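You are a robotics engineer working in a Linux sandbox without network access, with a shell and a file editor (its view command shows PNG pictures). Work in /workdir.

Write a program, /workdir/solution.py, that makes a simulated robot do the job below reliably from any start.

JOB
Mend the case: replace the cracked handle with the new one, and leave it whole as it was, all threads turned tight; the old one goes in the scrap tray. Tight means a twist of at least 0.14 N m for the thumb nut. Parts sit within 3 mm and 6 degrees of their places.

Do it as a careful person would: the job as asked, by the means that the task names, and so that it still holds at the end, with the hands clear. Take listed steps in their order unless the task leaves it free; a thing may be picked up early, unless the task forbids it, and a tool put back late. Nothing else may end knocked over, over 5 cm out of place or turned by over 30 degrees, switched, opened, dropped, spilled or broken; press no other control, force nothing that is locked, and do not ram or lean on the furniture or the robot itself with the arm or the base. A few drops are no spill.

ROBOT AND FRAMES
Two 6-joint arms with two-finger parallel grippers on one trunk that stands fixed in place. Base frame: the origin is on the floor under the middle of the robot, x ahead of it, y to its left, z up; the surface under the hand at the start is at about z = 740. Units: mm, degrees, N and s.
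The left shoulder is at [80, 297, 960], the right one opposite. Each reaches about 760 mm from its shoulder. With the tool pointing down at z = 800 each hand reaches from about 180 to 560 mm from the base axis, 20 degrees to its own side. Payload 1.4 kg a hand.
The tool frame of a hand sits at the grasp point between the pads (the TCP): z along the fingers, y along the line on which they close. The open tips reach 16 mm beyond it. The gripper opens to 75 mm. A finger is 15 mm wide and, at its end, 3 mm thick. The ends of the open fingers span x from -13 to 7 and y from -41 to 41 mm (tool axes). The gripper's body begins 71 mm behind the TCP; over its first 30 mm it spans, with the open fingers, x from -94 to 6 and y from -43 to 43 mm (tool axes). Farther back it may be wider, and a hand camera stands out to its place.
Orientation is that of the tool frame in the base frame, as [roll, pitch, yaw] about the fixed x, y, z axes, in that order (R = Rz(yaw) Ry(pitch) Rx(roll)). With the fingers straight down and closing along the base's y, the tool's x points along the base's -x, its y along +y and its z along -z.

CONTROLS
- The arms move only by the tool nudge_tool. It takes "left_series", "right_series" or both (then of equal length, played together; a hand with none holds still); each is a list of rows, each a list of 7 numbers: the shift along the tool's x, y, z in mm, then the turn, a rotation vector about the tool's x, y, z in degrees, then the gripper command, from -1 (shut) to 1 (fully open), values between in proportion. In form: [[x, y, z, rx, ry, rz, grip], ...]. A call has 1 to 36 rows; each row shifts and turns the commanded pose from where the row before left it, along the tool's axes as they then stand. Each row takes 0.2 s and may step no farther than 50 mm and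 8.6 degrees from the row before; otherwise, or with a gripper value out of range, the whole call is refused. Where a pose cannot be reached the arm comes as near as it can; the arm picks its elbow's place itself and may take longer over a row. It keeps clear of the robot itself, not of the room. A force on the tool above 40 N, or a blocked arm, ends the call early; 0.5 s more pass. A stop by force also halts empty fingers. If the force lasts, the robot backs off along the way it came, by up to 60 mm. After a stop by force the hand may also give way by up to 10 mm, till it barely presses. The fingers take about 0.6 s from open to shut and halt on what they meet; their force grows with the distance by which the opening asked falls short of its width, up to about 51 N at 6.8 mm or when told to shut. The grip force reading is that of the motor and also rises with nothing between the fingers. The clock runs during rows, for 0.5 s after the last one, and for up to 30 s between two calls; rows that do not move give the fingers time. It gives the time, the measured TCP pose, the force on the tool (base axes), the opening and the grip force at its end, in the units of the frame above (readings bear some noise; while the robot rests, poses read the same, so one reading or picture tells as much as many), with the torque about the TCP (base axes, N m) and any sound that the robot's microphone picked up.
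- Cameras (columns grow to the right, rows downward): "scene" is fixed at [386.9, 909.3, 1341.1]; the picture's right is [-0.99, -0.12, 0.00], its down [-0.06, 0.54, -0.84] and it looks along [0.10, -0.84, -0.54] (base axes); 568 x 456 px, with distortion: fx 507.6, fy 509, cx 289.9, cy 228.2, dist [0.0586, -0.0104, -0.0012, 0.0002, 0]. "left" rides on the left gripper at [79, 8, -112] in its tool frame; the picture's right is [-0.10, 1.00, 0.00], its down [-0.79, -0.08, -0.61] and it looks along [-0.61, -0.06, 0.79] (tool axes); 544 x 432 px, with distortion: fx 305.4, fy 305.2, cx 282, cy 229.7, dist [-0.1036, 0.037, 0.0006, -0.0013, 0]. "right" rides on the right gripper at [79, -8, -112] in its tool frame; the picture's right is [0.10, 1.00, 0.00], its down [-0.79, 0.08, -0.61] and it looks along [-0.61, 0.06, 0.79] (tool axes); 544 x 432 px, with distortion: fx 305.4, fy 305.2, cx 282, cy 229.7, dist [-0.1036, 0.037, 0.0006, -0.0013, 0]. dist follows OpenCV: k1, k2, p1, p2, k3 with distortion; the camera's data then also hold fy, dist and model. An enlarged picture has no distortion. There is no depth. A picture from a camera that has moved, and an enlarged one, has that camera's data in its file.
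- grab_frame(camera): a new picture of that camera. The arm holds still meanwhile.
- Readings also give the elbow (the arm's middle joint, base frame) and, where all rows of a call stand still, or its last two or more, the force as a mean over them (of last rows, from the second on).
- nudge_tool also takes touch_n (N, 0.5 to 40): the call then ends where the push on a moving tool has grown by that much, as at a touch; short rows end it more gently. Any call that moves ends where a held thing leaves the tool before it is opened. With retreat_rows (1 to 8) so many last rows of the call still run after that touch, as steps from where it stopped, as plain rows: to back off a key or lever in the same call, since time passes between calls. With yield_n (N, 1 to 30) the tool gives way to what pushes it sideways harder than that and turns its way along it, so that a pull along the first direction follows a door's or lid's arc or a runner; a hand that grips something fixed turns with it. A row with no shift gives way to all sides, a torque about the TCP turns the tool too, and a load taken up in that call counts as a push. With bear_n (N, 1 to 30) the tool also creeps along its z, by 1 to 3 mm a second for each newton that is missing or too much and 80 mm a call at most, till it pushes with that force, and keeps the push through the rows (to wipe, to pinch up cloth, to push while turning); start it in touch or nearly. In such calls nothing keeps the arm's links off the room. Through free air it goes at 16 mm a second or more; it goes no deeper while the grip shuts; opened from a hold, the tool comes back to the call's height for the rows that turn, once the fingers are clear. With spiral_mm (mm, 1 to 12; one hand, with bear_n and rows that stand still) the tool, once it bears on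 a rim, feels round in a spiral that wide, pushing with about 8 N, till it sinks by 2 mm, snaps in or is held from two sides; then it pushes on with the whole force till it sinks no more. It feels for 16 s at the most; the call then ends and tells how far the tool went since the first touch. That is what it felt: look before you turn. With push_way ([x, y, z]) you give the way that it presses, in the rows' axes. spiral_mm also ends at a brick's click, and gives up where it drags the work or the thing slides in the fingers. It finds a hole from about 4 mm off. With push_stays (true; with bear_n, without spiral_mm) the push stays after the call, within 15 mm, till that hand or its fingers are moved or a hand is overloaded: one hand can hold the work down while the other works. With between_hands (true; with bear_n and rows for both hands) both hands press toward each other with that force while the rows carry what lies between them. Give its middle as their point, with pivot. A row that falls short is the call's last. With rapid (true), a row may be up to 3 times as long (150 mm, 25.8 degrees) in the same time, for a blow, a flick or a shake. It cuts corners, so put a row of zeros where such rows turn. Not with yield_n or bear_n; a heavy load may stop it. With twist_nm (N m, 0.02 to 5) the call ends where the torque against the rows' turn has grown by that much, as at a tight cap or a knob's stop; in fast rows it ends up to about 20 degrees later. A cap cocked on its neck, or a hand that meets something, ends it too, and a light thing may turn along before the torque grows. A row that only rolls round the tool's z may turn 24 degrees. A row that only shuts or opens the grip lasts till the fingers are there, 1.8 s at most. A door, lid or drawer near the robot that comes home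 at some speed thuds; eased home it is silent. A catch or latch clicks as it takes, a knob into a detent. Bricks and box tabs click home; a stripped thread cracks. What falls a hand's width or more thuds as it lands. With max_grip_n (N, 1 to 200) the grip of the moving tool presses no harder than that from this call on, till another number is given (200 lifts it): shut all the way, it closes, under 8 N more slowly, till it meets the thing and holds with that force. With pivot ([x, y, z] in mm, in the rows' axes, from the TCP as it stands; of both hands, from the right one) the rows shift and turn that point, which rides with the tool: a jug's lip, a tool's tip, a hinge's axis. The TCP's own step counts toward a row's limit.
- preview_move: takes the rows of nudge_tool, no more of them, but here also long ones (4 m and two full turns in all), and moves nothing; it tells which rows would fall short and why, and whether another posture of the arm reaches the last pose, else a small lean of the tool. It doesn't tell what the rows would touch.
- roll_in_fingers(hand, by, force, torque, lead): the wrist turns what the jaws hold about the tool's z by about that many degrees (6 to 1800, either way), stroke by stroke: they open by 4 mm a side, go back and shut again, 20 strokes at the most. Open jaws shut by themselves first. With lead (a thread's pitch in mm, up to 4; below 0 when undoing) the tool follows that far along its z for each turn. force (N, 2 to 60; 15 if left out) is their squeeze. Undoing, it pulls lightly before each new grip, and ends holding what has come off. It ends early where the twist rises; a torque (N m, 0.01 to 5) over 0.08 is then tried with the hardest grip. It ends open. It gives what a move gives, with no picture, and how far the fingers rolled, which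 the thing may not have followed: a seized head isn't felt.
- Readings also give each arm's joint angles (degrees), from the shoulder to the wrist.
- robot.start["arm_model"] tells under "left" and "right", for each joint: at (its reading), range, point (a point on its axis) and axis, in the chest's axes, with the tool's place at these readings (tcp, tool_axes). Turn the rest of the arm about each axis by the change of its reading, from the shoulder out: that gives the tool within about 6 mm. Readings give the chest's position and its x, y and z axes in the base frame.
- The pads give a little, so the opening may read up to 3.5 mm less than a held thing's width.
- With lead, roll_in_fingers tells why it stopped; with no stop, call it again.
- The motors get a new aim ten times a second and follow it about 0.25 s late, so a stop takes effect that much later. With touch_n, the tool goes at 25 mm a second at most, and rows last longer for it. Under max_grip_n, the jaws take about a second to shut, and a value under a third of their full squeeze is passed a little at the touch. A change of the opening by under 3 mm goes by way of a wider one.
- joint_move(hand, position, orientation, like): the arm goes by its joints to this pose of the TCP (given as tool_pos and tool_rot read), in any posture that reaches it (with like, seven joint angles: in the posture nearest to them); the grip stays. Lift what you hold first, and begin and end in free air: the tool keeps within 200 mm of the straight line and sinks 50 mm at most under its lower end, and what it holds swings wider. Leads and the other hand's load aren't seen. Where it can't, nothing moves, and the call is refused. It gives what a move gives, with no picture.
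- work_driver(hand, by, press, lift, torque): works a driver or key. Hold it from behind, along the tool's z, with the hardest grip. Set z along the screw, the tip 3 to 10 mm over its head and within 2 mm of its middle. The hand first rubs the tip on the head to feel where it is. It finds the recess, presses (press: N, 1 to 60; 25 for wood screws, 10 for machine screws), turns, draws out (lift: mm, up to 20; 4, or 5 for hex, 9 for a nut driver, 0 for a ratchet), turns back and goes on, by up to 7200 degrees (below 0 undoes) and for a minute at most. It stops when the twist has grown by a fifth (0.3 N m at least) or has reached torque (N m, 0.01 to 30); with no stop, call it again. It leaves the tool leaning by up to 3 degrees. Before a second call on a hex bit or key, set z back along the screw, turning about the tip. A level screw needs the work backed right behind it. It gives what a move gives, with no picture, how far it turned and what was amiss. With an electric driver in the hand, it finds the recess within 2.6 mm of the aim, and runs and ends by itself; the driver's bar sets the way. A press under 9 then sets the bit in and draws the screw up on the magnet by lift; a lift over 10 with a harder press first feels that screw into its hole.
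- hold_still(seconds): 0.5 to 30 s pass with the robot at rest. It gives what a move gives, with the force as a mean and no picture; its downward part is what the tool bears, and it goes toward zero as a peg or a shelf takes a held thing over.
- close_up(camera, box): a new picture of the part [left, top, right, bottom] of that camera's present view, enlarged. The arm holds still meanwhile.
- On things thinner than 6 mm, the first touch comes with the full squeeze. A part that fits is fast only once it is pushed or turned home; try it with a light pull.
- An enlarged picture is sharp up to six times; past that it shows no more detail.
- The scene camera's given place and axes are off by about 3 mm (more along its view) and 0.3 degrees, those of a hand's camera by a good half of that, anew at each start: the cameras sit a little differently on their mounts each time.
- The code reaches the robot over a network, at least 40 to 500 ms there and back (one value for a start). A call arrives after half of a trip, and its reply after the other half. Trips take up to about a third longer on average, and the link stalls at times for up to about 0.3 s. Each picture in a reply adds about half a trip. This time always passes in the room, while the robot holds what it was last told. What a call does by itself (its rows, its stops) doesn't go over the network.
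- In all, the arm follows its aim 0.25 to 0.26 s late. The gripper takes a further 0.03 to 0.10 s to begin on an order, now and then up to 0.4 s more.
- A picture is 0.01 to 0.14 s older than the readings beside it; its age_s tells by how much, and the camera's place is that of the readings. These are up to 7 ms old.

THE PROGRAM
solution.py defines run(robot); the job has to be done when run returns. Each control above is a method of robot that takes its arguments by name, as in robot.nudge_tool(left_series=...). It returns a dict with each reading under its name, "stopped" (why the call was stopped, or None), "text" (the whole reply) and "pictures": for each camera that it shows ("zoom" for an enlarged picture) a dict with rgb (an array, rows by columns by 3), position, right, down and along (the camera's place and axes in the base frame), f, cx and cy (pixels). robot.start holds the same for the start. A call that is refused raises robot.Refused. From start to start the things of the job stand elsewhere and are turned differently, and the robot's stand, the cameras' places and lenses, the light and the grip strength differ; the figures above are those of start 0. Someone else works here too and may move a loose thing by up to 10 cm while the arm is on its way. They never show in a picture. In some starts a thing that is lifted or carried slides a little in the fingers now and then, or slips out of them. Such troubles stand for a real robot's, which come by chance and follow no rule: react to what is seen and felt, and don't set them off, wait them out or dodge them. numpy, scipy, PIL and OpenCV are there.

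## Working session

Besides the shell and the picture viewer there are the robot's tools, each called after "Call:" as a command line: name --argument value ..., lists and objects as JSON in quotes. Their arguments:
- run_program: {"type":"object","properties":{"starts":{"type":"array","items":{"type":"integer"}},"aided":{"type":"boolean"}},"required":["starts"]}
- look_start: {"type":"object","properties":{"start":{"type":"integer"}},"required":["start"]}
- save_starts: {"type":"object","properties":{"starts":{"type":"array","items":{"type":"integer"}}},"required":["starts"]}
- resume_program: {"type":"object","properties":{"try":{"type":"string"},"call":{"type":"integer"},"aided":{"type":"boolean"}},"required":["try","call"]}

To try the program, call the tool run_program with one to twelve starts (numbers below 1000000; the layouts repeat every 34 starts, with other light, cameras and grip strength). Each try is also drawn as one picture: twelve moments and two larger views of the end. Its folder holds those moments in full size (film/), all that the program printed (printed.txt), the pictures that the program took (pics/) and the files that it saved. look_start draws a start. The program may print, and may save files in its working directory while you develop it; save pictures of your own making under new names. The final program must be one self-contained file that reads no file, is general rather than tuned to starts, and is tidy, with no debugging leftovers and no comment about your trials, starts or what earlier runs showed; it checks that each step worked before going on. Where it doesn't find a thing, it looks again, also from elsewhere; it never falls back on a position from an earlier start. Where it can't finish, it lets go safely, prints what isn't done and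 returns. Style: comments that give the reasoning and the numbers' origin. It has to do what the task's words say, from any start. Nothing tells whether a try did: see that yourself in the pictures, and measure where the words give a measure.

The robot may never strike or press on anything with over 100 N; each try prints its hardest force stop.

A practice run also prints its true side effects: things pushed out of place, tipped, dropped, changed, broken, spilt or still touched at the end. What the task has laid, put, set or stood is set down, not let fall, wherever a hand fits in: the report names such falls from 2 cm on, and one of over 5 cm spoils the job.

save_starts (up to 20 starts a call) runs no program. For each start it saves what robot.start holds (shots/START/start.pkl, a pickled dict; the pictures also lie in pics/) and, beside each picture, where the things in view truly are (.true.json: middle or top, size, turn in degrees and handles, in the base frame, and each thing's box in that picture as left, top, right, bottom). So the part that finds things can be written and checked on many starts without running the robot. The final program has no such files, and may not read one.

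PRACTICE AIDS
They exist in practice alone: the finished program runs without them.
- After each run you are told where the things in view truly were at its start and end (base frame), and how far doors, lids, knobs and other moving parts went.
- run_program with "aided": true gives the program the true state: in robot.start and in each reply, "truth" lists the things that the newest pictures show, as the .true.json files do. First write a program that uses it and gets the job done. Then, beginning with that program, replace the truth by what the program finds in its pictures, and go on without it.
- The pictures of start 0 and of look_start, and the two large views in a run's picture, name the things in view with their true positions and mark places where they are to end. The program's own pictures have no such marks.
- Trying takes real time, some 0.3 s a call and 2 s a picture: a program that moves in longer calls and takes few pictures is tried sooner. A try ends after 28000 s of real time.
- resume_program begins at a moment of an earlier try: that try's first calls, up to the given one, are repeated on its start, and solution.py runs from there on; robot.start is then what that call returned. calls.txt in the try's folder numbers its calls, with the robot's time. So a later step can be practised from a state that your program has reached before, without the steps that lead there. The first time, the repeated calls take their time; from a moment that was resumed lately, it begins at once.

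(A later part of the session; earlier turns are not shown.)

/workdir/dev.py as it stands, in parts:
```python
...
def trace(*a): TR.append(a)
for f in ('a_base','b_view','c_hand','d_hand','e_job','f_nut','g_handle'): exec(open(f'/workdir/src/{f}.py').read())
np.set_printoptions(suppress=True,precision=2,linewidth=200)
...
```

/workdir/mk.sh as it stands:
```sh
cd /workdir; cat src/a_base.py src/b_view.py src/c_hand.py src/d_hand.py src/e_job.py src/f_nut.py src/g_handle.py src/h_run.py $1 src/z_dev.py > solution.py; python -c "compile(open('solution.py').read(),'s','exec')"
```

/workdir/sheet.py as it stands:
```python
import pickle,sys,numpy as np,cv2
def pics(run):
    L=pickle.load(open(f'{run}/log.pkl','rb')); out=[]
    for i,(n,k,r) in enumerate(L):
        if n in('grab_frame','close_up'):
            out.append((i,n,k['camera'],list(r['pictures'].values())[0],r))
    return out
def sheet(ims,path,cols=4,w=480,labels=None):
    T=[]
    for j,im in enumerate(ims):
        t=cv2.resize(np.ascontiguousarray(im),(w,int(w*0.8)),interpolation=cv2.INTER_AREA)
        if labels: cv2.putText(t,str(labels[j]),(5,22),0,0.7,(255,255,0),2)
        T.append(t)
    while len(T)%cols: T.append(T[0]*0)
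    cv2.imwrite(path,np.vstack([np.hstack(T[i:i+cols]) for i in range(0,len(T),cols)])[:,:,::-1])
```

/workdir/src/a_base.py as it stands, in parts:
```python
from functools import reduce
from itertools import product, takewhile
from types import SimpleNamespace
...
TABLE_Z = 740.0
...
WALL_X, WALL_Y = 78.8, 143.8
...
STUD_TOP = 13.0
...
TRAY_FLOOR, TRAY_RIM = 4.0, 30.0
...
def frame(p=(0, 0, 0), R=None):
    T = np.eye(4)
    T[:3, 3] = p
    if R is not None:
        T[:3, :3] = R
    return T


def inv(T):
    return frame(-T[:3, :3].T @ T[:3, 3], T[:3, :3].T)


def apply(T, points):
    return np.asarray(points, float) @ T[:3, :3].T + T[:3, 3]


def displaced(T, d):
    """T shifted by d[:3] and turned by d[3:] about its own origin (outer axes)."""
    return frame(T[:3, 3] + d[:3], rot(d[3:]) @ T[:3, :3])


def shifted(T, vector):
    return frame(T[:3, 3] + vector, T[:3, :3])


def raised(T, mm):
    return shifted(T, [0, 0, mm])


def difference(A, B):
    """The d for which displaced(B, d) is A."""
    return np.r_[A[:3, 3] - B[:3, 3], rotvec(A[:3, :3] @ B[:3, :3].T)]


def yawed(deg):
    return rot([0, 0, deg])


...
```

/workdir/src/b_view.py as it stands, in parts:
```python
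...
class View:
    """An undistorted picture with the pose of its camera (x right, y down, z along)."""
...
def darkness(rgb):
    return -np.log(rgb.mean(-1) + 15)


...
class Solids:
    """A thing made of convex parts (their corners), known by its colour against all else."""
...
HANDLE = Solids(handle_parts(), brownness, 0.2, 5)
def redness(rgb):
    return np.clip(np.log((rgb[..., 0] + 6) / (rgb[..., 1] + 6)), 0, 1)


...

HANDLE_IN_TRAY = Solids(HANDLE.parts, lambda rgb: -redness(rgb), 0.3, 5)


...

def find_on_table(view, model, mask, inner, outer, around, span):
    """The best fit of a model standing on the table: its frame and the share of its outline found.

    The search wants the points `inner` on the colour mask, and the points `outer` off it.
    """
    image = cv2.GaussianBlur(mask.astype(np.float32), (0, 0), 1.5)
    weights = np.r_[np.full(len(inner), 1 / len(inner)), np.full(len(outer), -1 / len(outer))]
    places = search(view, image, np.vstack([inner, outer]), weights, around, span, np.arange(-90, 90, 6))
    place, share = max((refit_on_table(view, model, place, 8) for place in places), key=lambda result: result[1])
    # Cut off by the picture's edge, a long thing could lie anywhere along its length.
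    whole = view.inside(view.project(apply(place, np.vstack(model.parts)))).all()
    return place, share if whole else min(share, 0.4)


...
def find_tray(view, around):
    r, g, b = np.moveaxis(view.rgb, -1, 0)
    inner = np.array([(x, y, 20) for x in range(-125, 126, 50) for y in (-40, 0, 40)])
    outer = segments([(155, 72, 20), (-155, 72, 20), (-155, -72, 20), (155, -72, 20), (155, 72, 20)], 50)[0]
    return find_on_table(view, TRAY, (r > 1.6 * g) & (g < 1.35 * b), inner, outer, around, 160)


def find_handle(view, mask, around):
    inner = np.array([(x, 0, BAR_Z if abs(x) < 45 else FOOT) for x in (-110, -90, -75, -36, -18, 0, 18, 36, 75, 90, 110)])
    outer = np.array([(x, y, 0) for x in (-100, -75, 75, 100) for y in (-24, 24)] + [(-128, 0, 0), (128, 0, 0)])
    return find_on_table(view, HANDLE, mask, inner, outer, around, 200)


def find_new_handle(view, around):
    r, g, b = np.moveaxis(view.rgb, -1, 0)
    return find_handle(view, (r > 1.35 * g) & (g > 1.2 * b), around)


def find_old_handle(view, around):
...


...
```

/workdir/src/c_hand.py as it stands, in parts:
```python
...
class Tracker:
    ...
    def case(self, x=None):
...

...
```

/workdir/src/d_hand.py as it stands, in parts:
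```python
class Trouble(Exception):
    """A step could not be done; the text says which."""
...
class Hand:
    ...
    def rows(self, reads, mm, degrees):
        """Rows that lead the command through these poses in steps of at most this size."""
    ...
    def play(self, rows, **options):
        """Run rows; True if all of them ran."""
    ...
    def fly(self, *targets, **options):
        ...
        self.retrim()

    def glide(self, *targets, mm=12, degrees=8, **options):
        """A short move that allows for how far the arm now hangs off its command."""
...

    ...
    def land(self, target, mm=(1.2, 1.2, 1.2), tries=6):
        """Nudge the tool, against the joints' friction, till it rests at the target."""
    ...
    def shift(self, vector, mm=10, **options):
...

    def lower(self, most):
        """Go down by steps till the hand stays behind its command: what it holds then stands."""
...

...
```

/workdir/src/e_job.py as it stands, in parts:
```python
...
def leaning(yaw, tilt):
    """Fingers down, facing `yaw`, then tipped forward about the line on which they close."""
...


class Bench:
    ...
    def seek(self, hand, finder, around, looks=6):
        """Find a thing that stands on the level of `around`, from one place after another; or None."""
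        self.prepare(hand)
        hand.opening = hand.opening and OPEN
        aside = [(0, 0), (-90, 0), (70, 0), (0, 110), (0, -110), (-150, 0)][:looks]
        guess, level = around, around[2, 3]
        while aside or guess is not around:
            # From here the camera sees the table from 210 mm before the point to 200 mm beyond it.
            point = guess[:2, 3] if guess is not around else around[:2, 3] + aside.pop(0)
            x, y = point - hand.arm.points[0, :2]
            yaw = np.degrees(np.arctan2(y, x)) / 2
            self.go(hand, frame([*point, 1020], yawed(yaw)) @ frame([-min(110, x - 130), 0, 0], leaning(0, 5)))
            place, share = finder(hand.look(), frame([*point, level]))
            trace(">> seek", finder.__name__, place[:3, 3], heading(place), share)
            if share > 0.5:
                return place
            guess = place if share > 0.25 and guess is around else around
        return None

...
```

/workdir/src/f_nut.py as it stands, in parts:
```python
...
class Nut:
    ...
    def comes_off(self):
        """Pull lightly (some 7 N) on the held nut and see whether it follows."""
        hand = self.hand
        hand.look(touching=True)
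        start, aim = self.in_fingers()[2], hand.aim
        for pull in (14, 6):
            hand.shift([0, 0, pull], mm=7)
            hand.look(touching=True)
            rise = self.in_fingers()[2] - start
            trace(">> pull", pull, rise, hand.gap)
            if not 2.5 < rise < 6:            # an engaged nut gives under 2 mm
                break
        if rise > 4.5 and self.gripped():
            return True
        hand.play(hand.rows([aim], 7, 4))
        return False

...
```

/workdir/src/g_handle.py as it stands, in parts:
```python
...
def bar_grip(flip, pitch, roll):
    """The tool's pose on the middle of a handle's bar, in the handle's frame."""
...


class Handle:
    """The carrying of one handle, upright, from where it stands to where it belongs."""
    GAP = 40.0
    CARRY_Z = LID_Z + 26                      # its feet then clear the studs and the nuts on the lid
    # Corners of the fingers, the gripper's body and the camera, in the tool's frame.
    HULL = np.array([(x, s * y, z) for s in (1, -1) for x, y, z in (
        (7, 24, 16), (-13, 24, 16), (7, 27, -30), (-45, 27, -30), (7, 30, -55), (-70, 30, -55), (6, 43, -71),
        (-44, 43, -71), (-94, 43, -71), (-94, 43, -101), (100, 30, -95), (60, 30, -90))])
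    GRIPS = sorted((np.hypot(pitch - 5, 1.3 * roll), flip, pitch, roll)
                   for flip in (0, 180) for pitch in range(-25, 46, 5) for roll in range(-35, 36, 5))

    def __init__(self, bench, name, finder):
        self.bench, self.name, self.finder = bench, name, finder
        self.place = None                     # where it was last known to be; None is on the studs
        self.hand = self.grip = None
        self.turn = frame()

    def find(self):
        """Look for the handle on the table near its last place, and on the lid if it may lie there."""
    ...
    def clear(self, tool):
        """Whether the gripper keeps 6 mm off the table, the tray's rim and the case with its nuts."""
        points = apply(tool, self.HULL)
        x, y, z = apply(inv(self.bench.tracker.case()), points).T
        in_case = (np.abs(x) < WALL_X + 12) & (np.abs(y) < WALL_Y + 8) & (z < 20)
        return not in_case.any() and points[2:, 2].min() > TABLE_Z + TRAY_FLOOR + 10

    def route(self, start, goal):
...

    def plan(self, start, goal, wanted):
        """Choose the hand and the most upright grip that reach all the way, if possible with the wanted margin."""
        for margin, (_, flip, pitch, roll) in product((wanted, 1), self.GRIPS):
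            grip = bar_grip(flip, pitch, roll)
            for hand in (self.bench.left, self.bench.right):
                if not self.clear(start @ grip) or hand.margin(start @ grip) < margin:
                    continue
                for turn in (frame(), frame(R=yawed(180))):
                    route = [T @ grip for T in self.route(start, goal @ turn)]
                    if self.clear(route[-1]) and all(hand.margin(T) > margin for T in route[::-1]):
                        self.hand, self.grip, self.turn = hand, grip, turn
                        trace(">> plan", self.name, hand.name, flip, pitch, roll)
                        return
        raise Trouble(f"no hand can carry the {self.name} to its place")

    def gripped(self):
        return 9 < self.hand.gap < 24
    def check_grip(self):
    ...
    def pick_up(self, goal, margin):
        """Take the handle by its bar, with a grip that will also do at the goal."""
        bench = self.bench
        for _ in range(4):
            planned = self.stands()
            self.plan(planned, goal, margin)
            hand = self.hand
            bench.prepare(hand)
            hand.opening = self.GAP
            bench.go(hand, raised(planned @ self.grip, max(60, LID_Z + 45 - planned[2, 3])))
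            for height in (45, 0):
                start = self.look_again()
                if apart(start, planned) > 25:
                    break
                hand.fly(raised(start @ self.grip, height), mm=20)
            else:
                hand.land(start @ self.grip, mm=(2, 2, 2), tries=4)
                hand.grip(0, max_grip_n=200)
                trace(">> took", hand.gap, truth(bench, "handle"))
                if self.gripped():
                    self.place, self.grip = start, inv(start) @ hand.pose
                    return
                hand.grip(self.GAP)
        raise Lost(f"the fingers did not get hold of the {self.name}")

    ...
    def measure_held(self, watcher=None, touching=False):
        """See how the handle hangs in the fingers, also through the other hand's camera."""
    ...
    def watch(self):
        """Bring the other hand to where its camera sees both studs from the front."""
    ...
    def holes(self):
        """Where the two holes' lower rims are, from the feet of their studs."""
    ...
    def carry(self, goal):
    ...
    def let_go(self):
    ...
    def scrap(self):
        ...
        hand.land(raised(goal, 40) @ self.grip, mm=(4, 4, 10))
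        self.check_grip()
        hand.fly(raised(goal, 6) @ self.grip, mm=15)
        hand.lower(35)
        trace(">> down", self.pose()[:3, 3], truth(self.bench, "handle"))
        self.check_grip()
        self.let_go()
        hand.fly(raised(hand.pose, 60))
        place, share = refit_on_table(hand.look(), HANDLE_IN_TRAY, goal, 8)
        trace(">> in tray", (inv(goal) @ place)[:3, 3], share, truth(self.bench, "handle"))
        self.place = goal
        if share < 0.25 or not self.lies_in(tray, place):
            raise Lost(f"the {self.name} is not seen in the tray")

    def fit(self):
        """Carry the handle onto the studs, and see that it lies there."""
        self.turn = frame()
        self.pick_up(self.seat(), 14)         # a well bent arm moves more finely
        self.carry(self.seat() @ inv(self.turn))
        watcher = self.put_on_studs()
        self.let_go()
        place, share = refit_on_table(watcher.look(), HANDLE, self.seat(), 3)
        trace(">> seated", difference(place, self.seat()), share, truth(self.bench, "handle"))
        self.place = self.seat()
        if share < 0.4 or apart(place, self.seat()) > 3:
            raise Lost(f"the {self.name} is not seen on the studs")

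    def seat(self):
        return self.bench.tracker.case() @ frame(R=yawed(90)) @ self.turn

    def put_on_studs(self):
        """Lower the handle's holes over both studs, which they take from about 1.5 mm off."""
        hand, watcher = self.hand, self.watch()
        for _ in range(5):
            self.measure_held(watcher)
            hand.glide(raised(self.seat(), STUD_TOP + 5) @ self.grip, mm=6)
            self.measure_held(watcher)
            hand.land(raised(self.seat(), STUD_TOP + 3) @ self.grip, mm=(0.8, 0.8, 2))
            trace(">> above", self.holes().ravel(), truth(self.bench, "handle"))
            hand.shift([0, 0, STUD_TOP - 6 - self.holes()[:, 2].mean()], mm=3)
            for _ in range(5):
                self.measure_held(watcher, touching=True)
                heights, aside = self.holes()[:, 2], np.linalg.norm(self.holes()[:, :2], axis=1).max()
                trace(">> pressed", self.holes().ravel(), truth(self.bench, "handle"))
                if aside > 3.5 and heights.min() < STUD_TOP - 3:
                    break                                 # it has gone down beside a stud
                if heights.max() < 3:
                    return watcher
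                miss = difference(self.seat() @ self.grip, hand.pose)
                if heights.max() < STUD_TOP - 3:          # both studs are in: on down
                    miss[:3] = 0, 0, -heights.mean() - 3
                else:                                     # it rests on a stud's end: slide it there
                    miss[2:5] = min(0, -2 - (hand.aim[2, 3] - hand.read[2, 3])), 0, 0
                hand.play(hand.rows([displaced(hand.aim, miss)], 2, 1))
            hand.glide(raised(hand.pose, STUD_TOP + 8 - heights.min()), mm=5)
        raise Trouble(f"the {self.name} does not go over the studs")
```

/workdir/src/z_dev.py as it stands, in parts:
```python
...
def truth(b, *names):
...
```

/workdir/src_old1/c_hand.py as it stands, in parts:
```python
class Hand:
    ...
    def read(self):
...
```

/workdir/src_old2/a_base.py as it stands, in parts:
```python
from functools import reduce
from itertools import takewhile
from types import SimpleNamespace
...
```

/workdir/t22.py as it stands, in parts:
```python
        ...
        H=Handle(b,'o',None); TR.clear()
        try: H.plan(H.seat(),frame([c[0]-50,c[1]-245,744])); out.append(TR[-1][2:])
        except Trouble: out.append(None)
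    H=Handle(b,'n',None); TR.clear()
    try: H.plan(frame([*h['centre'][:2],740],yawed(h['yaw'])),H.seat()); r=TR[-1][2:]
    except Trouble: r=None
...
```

```bash
cd /workdir && cat > ed.py <<'E'
def sub(f,a,b):
    f='/workdir/src/'+f+'.py'; s=open(f).read(); assert s.count(a)==1,(f,a,s.count(a)); open(f,'w').write(s.replace(a,b))
E
python - <<'E'
from ed import sub
G='g_handle'
sub(G,'''    # Corners of the fingers, the gripper's body and the camera, in the tool's frame.
    HULL = np.array([(x, s * y, z) for s in (1, -1) for x, y, z in (
        (7, 24, 16), (-13, 24, 16), (7, 27, -30), (-45, 27, -30), (7, 30, -55), (-70, 30, -55), (6, 43, -71),
        (-44, 43, -71), (-94, 43, -71), (-94, 43, -101), (100, 30, -95), (60, 30, -90))])
''','''    # The sides of the fingers at that gap, of the gripper's body and of the camera, in the tool's
    # frame: from x to x, half the width, z.  Pictures show the fingers 24 mm thick at their roots.
    HULL = np.array([(x, s * y, z) for first, last, y, z in (
        (7, -13, 24, 16), (7, -28, 26, -14), (7, -50, 35, -32), (7, -70, 45, -50), (6, -94, 45, -71),
        (6, -94, 43, -101), (100, 60, 30, -92)) for x in np.linspace(first, last, 5) for s in (1, -1)])
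''')
sub(G,'''        in_case = (np.abs(x) < WALL_X + 12) & (np.abs(y) < WALL_Y + 8) & (z < 20)
        return not in_case.any() and points[2:, 2].min() > TABLE_Z + TRAY_FLOOR + 10
''','''        in_case = (np.abs(x) < WALL_X + 14) & (np.abs(y) < WALL_Y + 11) & (z < 20)
        return not in_case.any() and points[self.HULL[:, 2] < 0, 2].min() > TABLE_Z + TRAY_FLOOR + 10
''')
sub(G,'''        return self.bench.tracker.case() @ frame(R=yawed(90)) @ self.turn
''','''        return self.bench.tracker.case() @ frame(R=yawed(90))
''')
sub(G,'''        self.turn = frame()
        self.pick_up(self.seat(), 14)''','''        self.pick_up(self.seat(), 14)''')
sub(G,'''self.carry(self.seat() @ inv(self.turn))''','''self.carry(self.seat())''')
sub(G,'''                hand.fly(raised(start @ self.grip, height), mm=20)
            else:
                hand.land(start @ self.grip, mm=(2, 2, 2), tries=4)
''','''                hand.fly(raised(start @ self.grip, height), mm=20)
                hand.land(raised(start @ self.grip, height), mm=(2.5, 2.5, 2 + height), tries=4)
            else:
''')
s=open('src/g_handle.py').read()
i=s.index('    def put_on_studs')
s=s[:i]+'''    def put_on_studs(self):
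        """Lower the handle's holes over both studs, which they take from about 1.5 mm off."""
        hand, watcher = self.hand, self.watch()

        def tool(height):
            return raised(self.seat() @ self.turn, height) @ self.grip

        for _ in range(5):
            self.measure_held(watcher)
            hand.glide(tool(STUD_TOP + 5), mm=6)
            self.measure_held(watcher)
            hand.land(tool(STUD_TOP + 3), mm=(0.8, 0.8, 2))
            trace(">> above", self.holes().ravel(), truth(self.bench, "handle"))
            pressed = 6                       # mm of command beyond the studs' ends; about 0.5 N each
            hand.shift([0, 0, STUD_TOP - pressed - self.holes()[:, 2].mean()], mm=3)
            for _ in range(8):
                self.measure_held(watcher, touching=True)
                heights, aside = self.holes()[:, 2], np.linalg.norm(self.holes()[:, :2], axis=1).max()
                trace(">> pressed", pressed, self.holes().ravel(), truth(self.bench, "handle"))
                if aside > 3.5 and heights.min() < STUD_TOP - 3:
                    break                     # it has gone down beside a stud
                if heights.max() < 3:
                    return watcher
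                # While it rests on the studs' ends, slide it toward its place; once there, press on.
                miss = difference(tool(0), hand.pose) * [1, 1, 0, 0, 0, 1]
                if aside < 2 or heights.max() < STUD_TOP - 3:
                    miss[2] = -np.clip(32 - pressed, 0, 7)
                    pressed -= miss[2]
                hand.play(hand.rows([displaced(hand.aim, miss)], 2, 1))
            hand.shift([0, 0, pressed + 6], mm=5)
        raise Trouble(f"the {self.name} does not go over the studs")
'''
open('src/g_handle.py','w').write(s)
V='b_view'
sub(V,'''HANDLE_IN_TRAY = Solids(HANDLE.parts, lambda rgb: -redness(rgb), 0.3, 5)
''','''
def drabness(rgb):
    """The cracked handle's red is 1.0 to 1.2 times its green; the tray's is more, the table's less."""
    return -np.minimum(np.abs(np.log((rgb[..., 0] + 6) / (rgb[..., 1] + 6)) - 0.12), 0.5)


CRACKED_HANDLE = Solids(HANDLE.parts, drabness, 0.2, 5)
''')
sub(V,'''def find_handle(view, mask, around):''','''def find_handle(view, model, mask, around):''')
sub(V,'''find_on_table(view, HANDLE, mask, inner''','''find_on_table(view, model, mask, inner''')
sub(V,'''find_handle(view, (r > 1.35''','''find_handle(view, HANDLE, (r > 1.35''')
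sub(V,'''    r, g, b = np.moveaxis(view.rgb, -1, 0)
    return find_handle(view, (r > g) & (r < 1.6 * g) & (g < 1.3 * b) & (g < np.median(g)), around)
''','''    r, g, b = np.moveaxis(cv2.GaussianBlur(view.rgb, (0, 0), 1.2), -1, 0)
    grain = darkness(view.rgb) - cv2.GaussianBlur(darkness(view.rgb), (0, 0), 1.5)
    mottled = cv2.GaussianBlur(grain ** 2, (0, 0), 2) > 0.06 ** 2      # unlike the fingers, which have its hue
    drab = (r > 0.96 * g) & (r < 1.35 * g) & (g > 1.07 * b) & (g < 1.45 * b) & (g < 170)
    return find_handle(view, CRACKED_HANDLE, drab & mottled, around)
''')
sub(G,'HANDLE_IN_TRAY','CRACKED_HANDLE')
sub('e_job','''            # From here the camera sees the table from 210 mm before the point to 200 mm beyond it.
''','''            # From here the point shows in the upper half of the picture, clear of the fingers.
''')
sub('e_job','''frame([-min(110, x - 130), 0, 0], leaning(0, 5)))''','''frame([-min(back, x - 130), 0, 0], leaning(0, 5)))''')
sub('e_job','''        guess, level = around, around[2, 3]
''','''        guess, level = around, around[2, 3]
        back = 110 - 0.8 * (level - TABLE_Z)
''')
E
cat > t24.py <<'E'
from dev import *
for rgb,f,c,pose,seat in pickle.load(open('v/old_views.pkl','rb')):
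    v=View(dict(rgb=rgb,f=f,cx=c[0],cy=c[1]),pose); t=time.time()
    p,s=find_old_handle(v,frame(seat[:3,3]+[20,30,0.8]))
    print(difference(p,seat).round(1),round(s,2),round(time.time()-t,1))
E
python t24.py; python - <<'E'
s=open('/workdir/t22.py').read().replace("c[1]-245,744]))","c[1]-245,744]),5)").replace("H.seat()); r=","H.seat(),14); r=")
open('/workdir/t22.py','w').write(s)
E
python t22.py | cut -c1-90
```

```text
[-0.4 -0.   0.8  0.   0.   0.2] 0.85 0.6
[  -0.8    0.1    0.8   -0.    -0.  -179.9] 0.88 0.6
[  -0.6    0.6    0.8   -0.    -0.  -179.9] 0.92 0.6
[  -0.2   -0.2    0.8   -0.    -0.  -179.9] 0.9 0.6
[  -0.1    0.2    0.8   -0.    -0.  -179.9] 0.93 0.6
[  -0.1    0.     0.8   -0.    -0.  -179.9] 0.9 0.6
[  -0.7   -0.1    0.8   -0.    -0.  -179.8] 0.91 0.5
[   0.6   -0.1    0.8   -0.    -0.  -179.9] 0.9 0.6
[   0.8   -0.2    0.8   -0.    -0.  -180. ] 0.91 0.6
[  -0.7    0.1    0.8   -0.    -0.  -179.8] 0.91 0.6
[  -0.2   -0.1    0.8   -0.    -0.  -179.9] 0.89 0.6
[  -0.    -0.     0.8   -0.    -0.  -179.7] 0.93 0.6
[-0.1 -0.2  0.8  0.   0.   0.1] 0.91 0.6
[-0.3 -0.   0.8  0.   0.   0.1] 0.91 0.6
[   0.2   -0.2    0.8   -0.    -0.  -180. ] 0.91 0.6
[  -0.1    0.3    0.8   -0.    -0.  -180. ] 0.91 0.6
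[  -0.4    0.1    0.8   -0.    -0.  -179.8] 0.87 0.6
0 [515.0, 150.0] [548.0, 412.0] 152.0 ('left', 180, 15, 5) [('l', 10, 200), ('l', 25, 140)
1 [415.0, 150.0] [385.0, 408.0] -11.0 ('left', 0, 5, 0) [('l', 10, 200), ('l', 10, 200), (
2 [415.0, 0.0] [432.0, 291.0] 4.0 ('left', 0, 5, 5) [('l', 10, 200), ('r', 10, 200), ('rig
3 [465.0, 0.0] [391.0, 186.0] -173.0 None [('l', 10, 200), ('r', 10, 200), ('right', 0, 10
4 [465.0, 50.0] [417.0, 334.0] 4.0 ('left', 0, 10, 5) [('l', 10, 200), ('r', 10, 200), ('r
5 [415.0, 50.0] [464.0, 292.0] -149.0 ('left', 180, 10, 0) [('l', 10, 200), ('r', 10, 200)
6 [515.0, 150.0] [470.0, 377.0] 16.0 ('left', 0, 10, 5) [] 0.2
7 [415.0, -50.0] [438.0, 227.0] -16.0 ('left', 0, 15, 5) [('l', 10, 200), ('r', 10, 200), 
8 [465.0, -50.0] [452.0, 229.0] -164.0 ('left', 180, 25, 5) [('l', 10, 200), ('r', 10, 200
9 [415.0, 50.0] [319.0, 311.0] 157.0 ('left', 180, 5, 0) [] 0.0
10 [465.0, 100.0] [501.0, 294.0] -8.0 ('left', 0, 40, -5) [('l', 10, 200), ('r', 20, 160),
11 [415.0, -50.0] [435.0, 172.0] -3.0 ('left', 0, 15, 5) [] 0.4
12 [515.0, 50.0] [516.0, 292.0] -8.0 ('left', 0, 20, 5) [('l', 10, 200), ('r', 25, 140), (
13 [415.0, 100.0] [429.0, 344.0] 160.0 ('left', 180, 5, 0) [('l', 10, 200), ('r', 10, 200)
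14 [515.0, 100.0] [517.0, 345.0] 139.0 ('left', 180, 15, 5) [('l', 10, 200), ('r', 30, 100
15 [415.0, 0.0] [304.0, 194.0] -11.0 ('left', 0, 30, -5) [] 0.4
16 [465.0, 100.0] [456.0, 365.0] 169.0 ('left', 180, 10, 0) [] 0.1
17 [415.0, 0.0] [329.0, 263.0] 18.0 ('left', 0, 5, 5) [] 0.1
18 [465.0, 100.0] [400.0, 324.0] -12.0 ('left', 0, 10, 0) [] 0.1
19 [465.0, 50.0] [486.0, 282.0] -164.0 ('left', 180, 10, 5) [] 0.2
20 [415.0, 50.0] [439.0, 264.0] -161.0 ('left', 180, 5, 5) [] 0.1
21 [515.0, 50.0] [515.0, 303.0] 7.0 ('left', 0, 20, 5) [] 0.7
22 [465.0, 100.0] [364.0, 315.0] 5.0 ('left', 0, 10, 0) [] 0.1
23 [515.0, 100.0] [494.0, 320.0] 8.0 ('left', 0, 15, 5) [] 0.4
24 [415.0, -50.0] [296.0, 197.0] 165.0 ('left', 180, 15, 5) [] 0.4
25 [415.0, 100.0] [439.0, 380.0] -168.0 ('left', 180, 5, 0) [] 0.0
26 [515.0, 100.0] [411.0, 348.0] -160.0 ('left', 180, 15, 5) [] 0.4
27 [415.0, 50.0] [293.0, 249.0] -14.0 ('left', 0, 25, 0) [] 0.2
28 [465.0, 150.0] [446.0, 429.0] -5.0 ('left', 0, 5, 0) [('l', 10, 200), ('l', 10, 200), (
29 [465.0, -50.0] [461.0, 211.0] 15.0 ('left', 0, 25, 5) [] 1.2
30 [415.0, -50.0] [348.0, 170.0] 158.0 ('left', 180, 20, 0) [] 0.3
31 [465.0, 100.0] [369.0, 372.0] 21.0 ('left', 0, 10, 0) [] 0.1
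32 [415.0, 50.0] [396.0, 277.0] -16.0 ('left', 0, 10, 0) [] 0.1
33 [415.0, 150.0] [313.0, 406.0] -1.0 ('left', 0, 5, 0) [] 0.0
```

```bash
cd /workdir && python - <<'E'
from ed import sub
G='g_handle'
sub(G,'GAP = 40.0','GAP = 34.0')
sub(G,'''        (7, -13, 24, 16), (7, -28, 26, -14), (7, -50, 35, -32), (7, -70, 45, -50), (6, -94, 45, -71),''','''        (7, -13, 21, 16), (7, -28, 23, -14), (7, -50, 32, -32), (7, -70, 42, -50), (6, -94, 43, -71),''')
sub(G,'''(np.abs(y) < WALL_Y + 11) & (z < 20)''','''(np.abs(y) < WALL_Y + 8) & (z < np.where(np.abs(y) < 120, 20, 6))''')
E
python t22.py | cut -c1-75 | grep -E '^(3|10|15|27|30|29|8|12|24) '
```

```text
3 [465.0, 0.0] [391.0, 186.0] -173.0 None [('l', 10, 200), ('r', 10, 200), 
8 [465.0, -50.0] [452.0, 229.0] -164.0 ('left', 180, 25, 5) [('l', 10, 200)
10 [465.0, 100.0] [501.0, 294.0] -8.0 ('left', 0, 25, 0) [('l', 10, 200), (
12 [515.0, 50.0] [516.0, 292.0] -8.0 ('left', 0, 20, 5) [('l', 10, 200), ('
15 [415.0, 0.0] [304.0, 194.0] -11.0 ('left', 0, 20, 0) [] 0.2
24 [415.0, -50.0] [296.0, 197.0] 165.0 ('left', 180, 15, 5) [] 0.3
27 [415.0, 50.0] [293.0, 249.0] -14.0 ('left', 0, 15, 0) [] 0.1
29 [465.0, -50.0] [461.0, 211.0] 15.0 ('left', 0, 25, 5) [] 1.0
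30 [415.0, -50.0] [348.0, 170.0] 158.0 ('left', 180, 15, 5) [] 0.3
```

```bash
cd /workdir && python - <<'E'
from ed import sub
G='g_handle'
sub(G,'''    def plan(self, start, goal, wanted):
        """Choose the hand and the most upright grip that reach all the way, if possible with the wanted margin."""
        for margin, (_, flip, pitch, roll) in product((wanted, 1), self.GRIPS):
            grip = bar_grip(flip, pitch, roll)
''','''    def plan(self, start, goal, margin, steepest=np.inf):
        """Choose the hand and the most upright grip that reach all the way with this margin, if any does."""
        for _, flip, pitch, roll in takewhile(lambda grip: grip[0] <= steepest, self.GRIPS):
            grip = bar_grip(flip, pitch, roll)
''')
sub(G,'''                        return
        raise Trouble(f"no hand can carry the {self.name} to its place")
''','''                        return True
        return False
''')
sub(G,'''            self.plan(planned, goal, margin)
''','''            if not (self.plan(planned, goal, margin) or self.plan(planned, goal, 1)):
                raise Trouble(f"no hand can carry the {self.name} to its place")
''')
sub(G,'''    def fit(self):
        """Carry the handle onto the studs, and see that it lies there."""
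        self.pick_up(self.seat(), 14)         # a well bent arm moves more finely
''','''    def draw_away(self):
        """Move a handle that stands on the table close to the case out to 90 mm from its wall."""
        case = self.bench.tracker.case()
        place = apply(inv(case), self.place[:3, 3])
        gaps = np.abs(place[:2]) - [WALL_X, WALL_Y]
        side = gaps.argmax()
        if 0 < gaps[side] < 75:
            way = case[:3, side] * np.sign(place[side]) * (90 - gaps[side])
            self.pick_up(shifted(self.place, way), 5)
            self.hand.shift([0, 0, 18])
            self.hand.shift(way)
            self.hand.lower(35)
            self.check_grip()
            self.let_go()
            self.find()

    def fit(self):
        """Carry the handle onto the studs, and see that it lies there."""
        margin = 14                           # a well bent arm moves more finely
        if not self.plan(self.place, self.seat(), margin, steepest=23):
            self.draw_away()                  # close to the case, the grips that would do have no room
        self.pick_up(self.seat(), margin)
''')
sub('a_base','import product, takewhile','import takewhile')
E
sh mk.sh
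```

```text
(no output)
```

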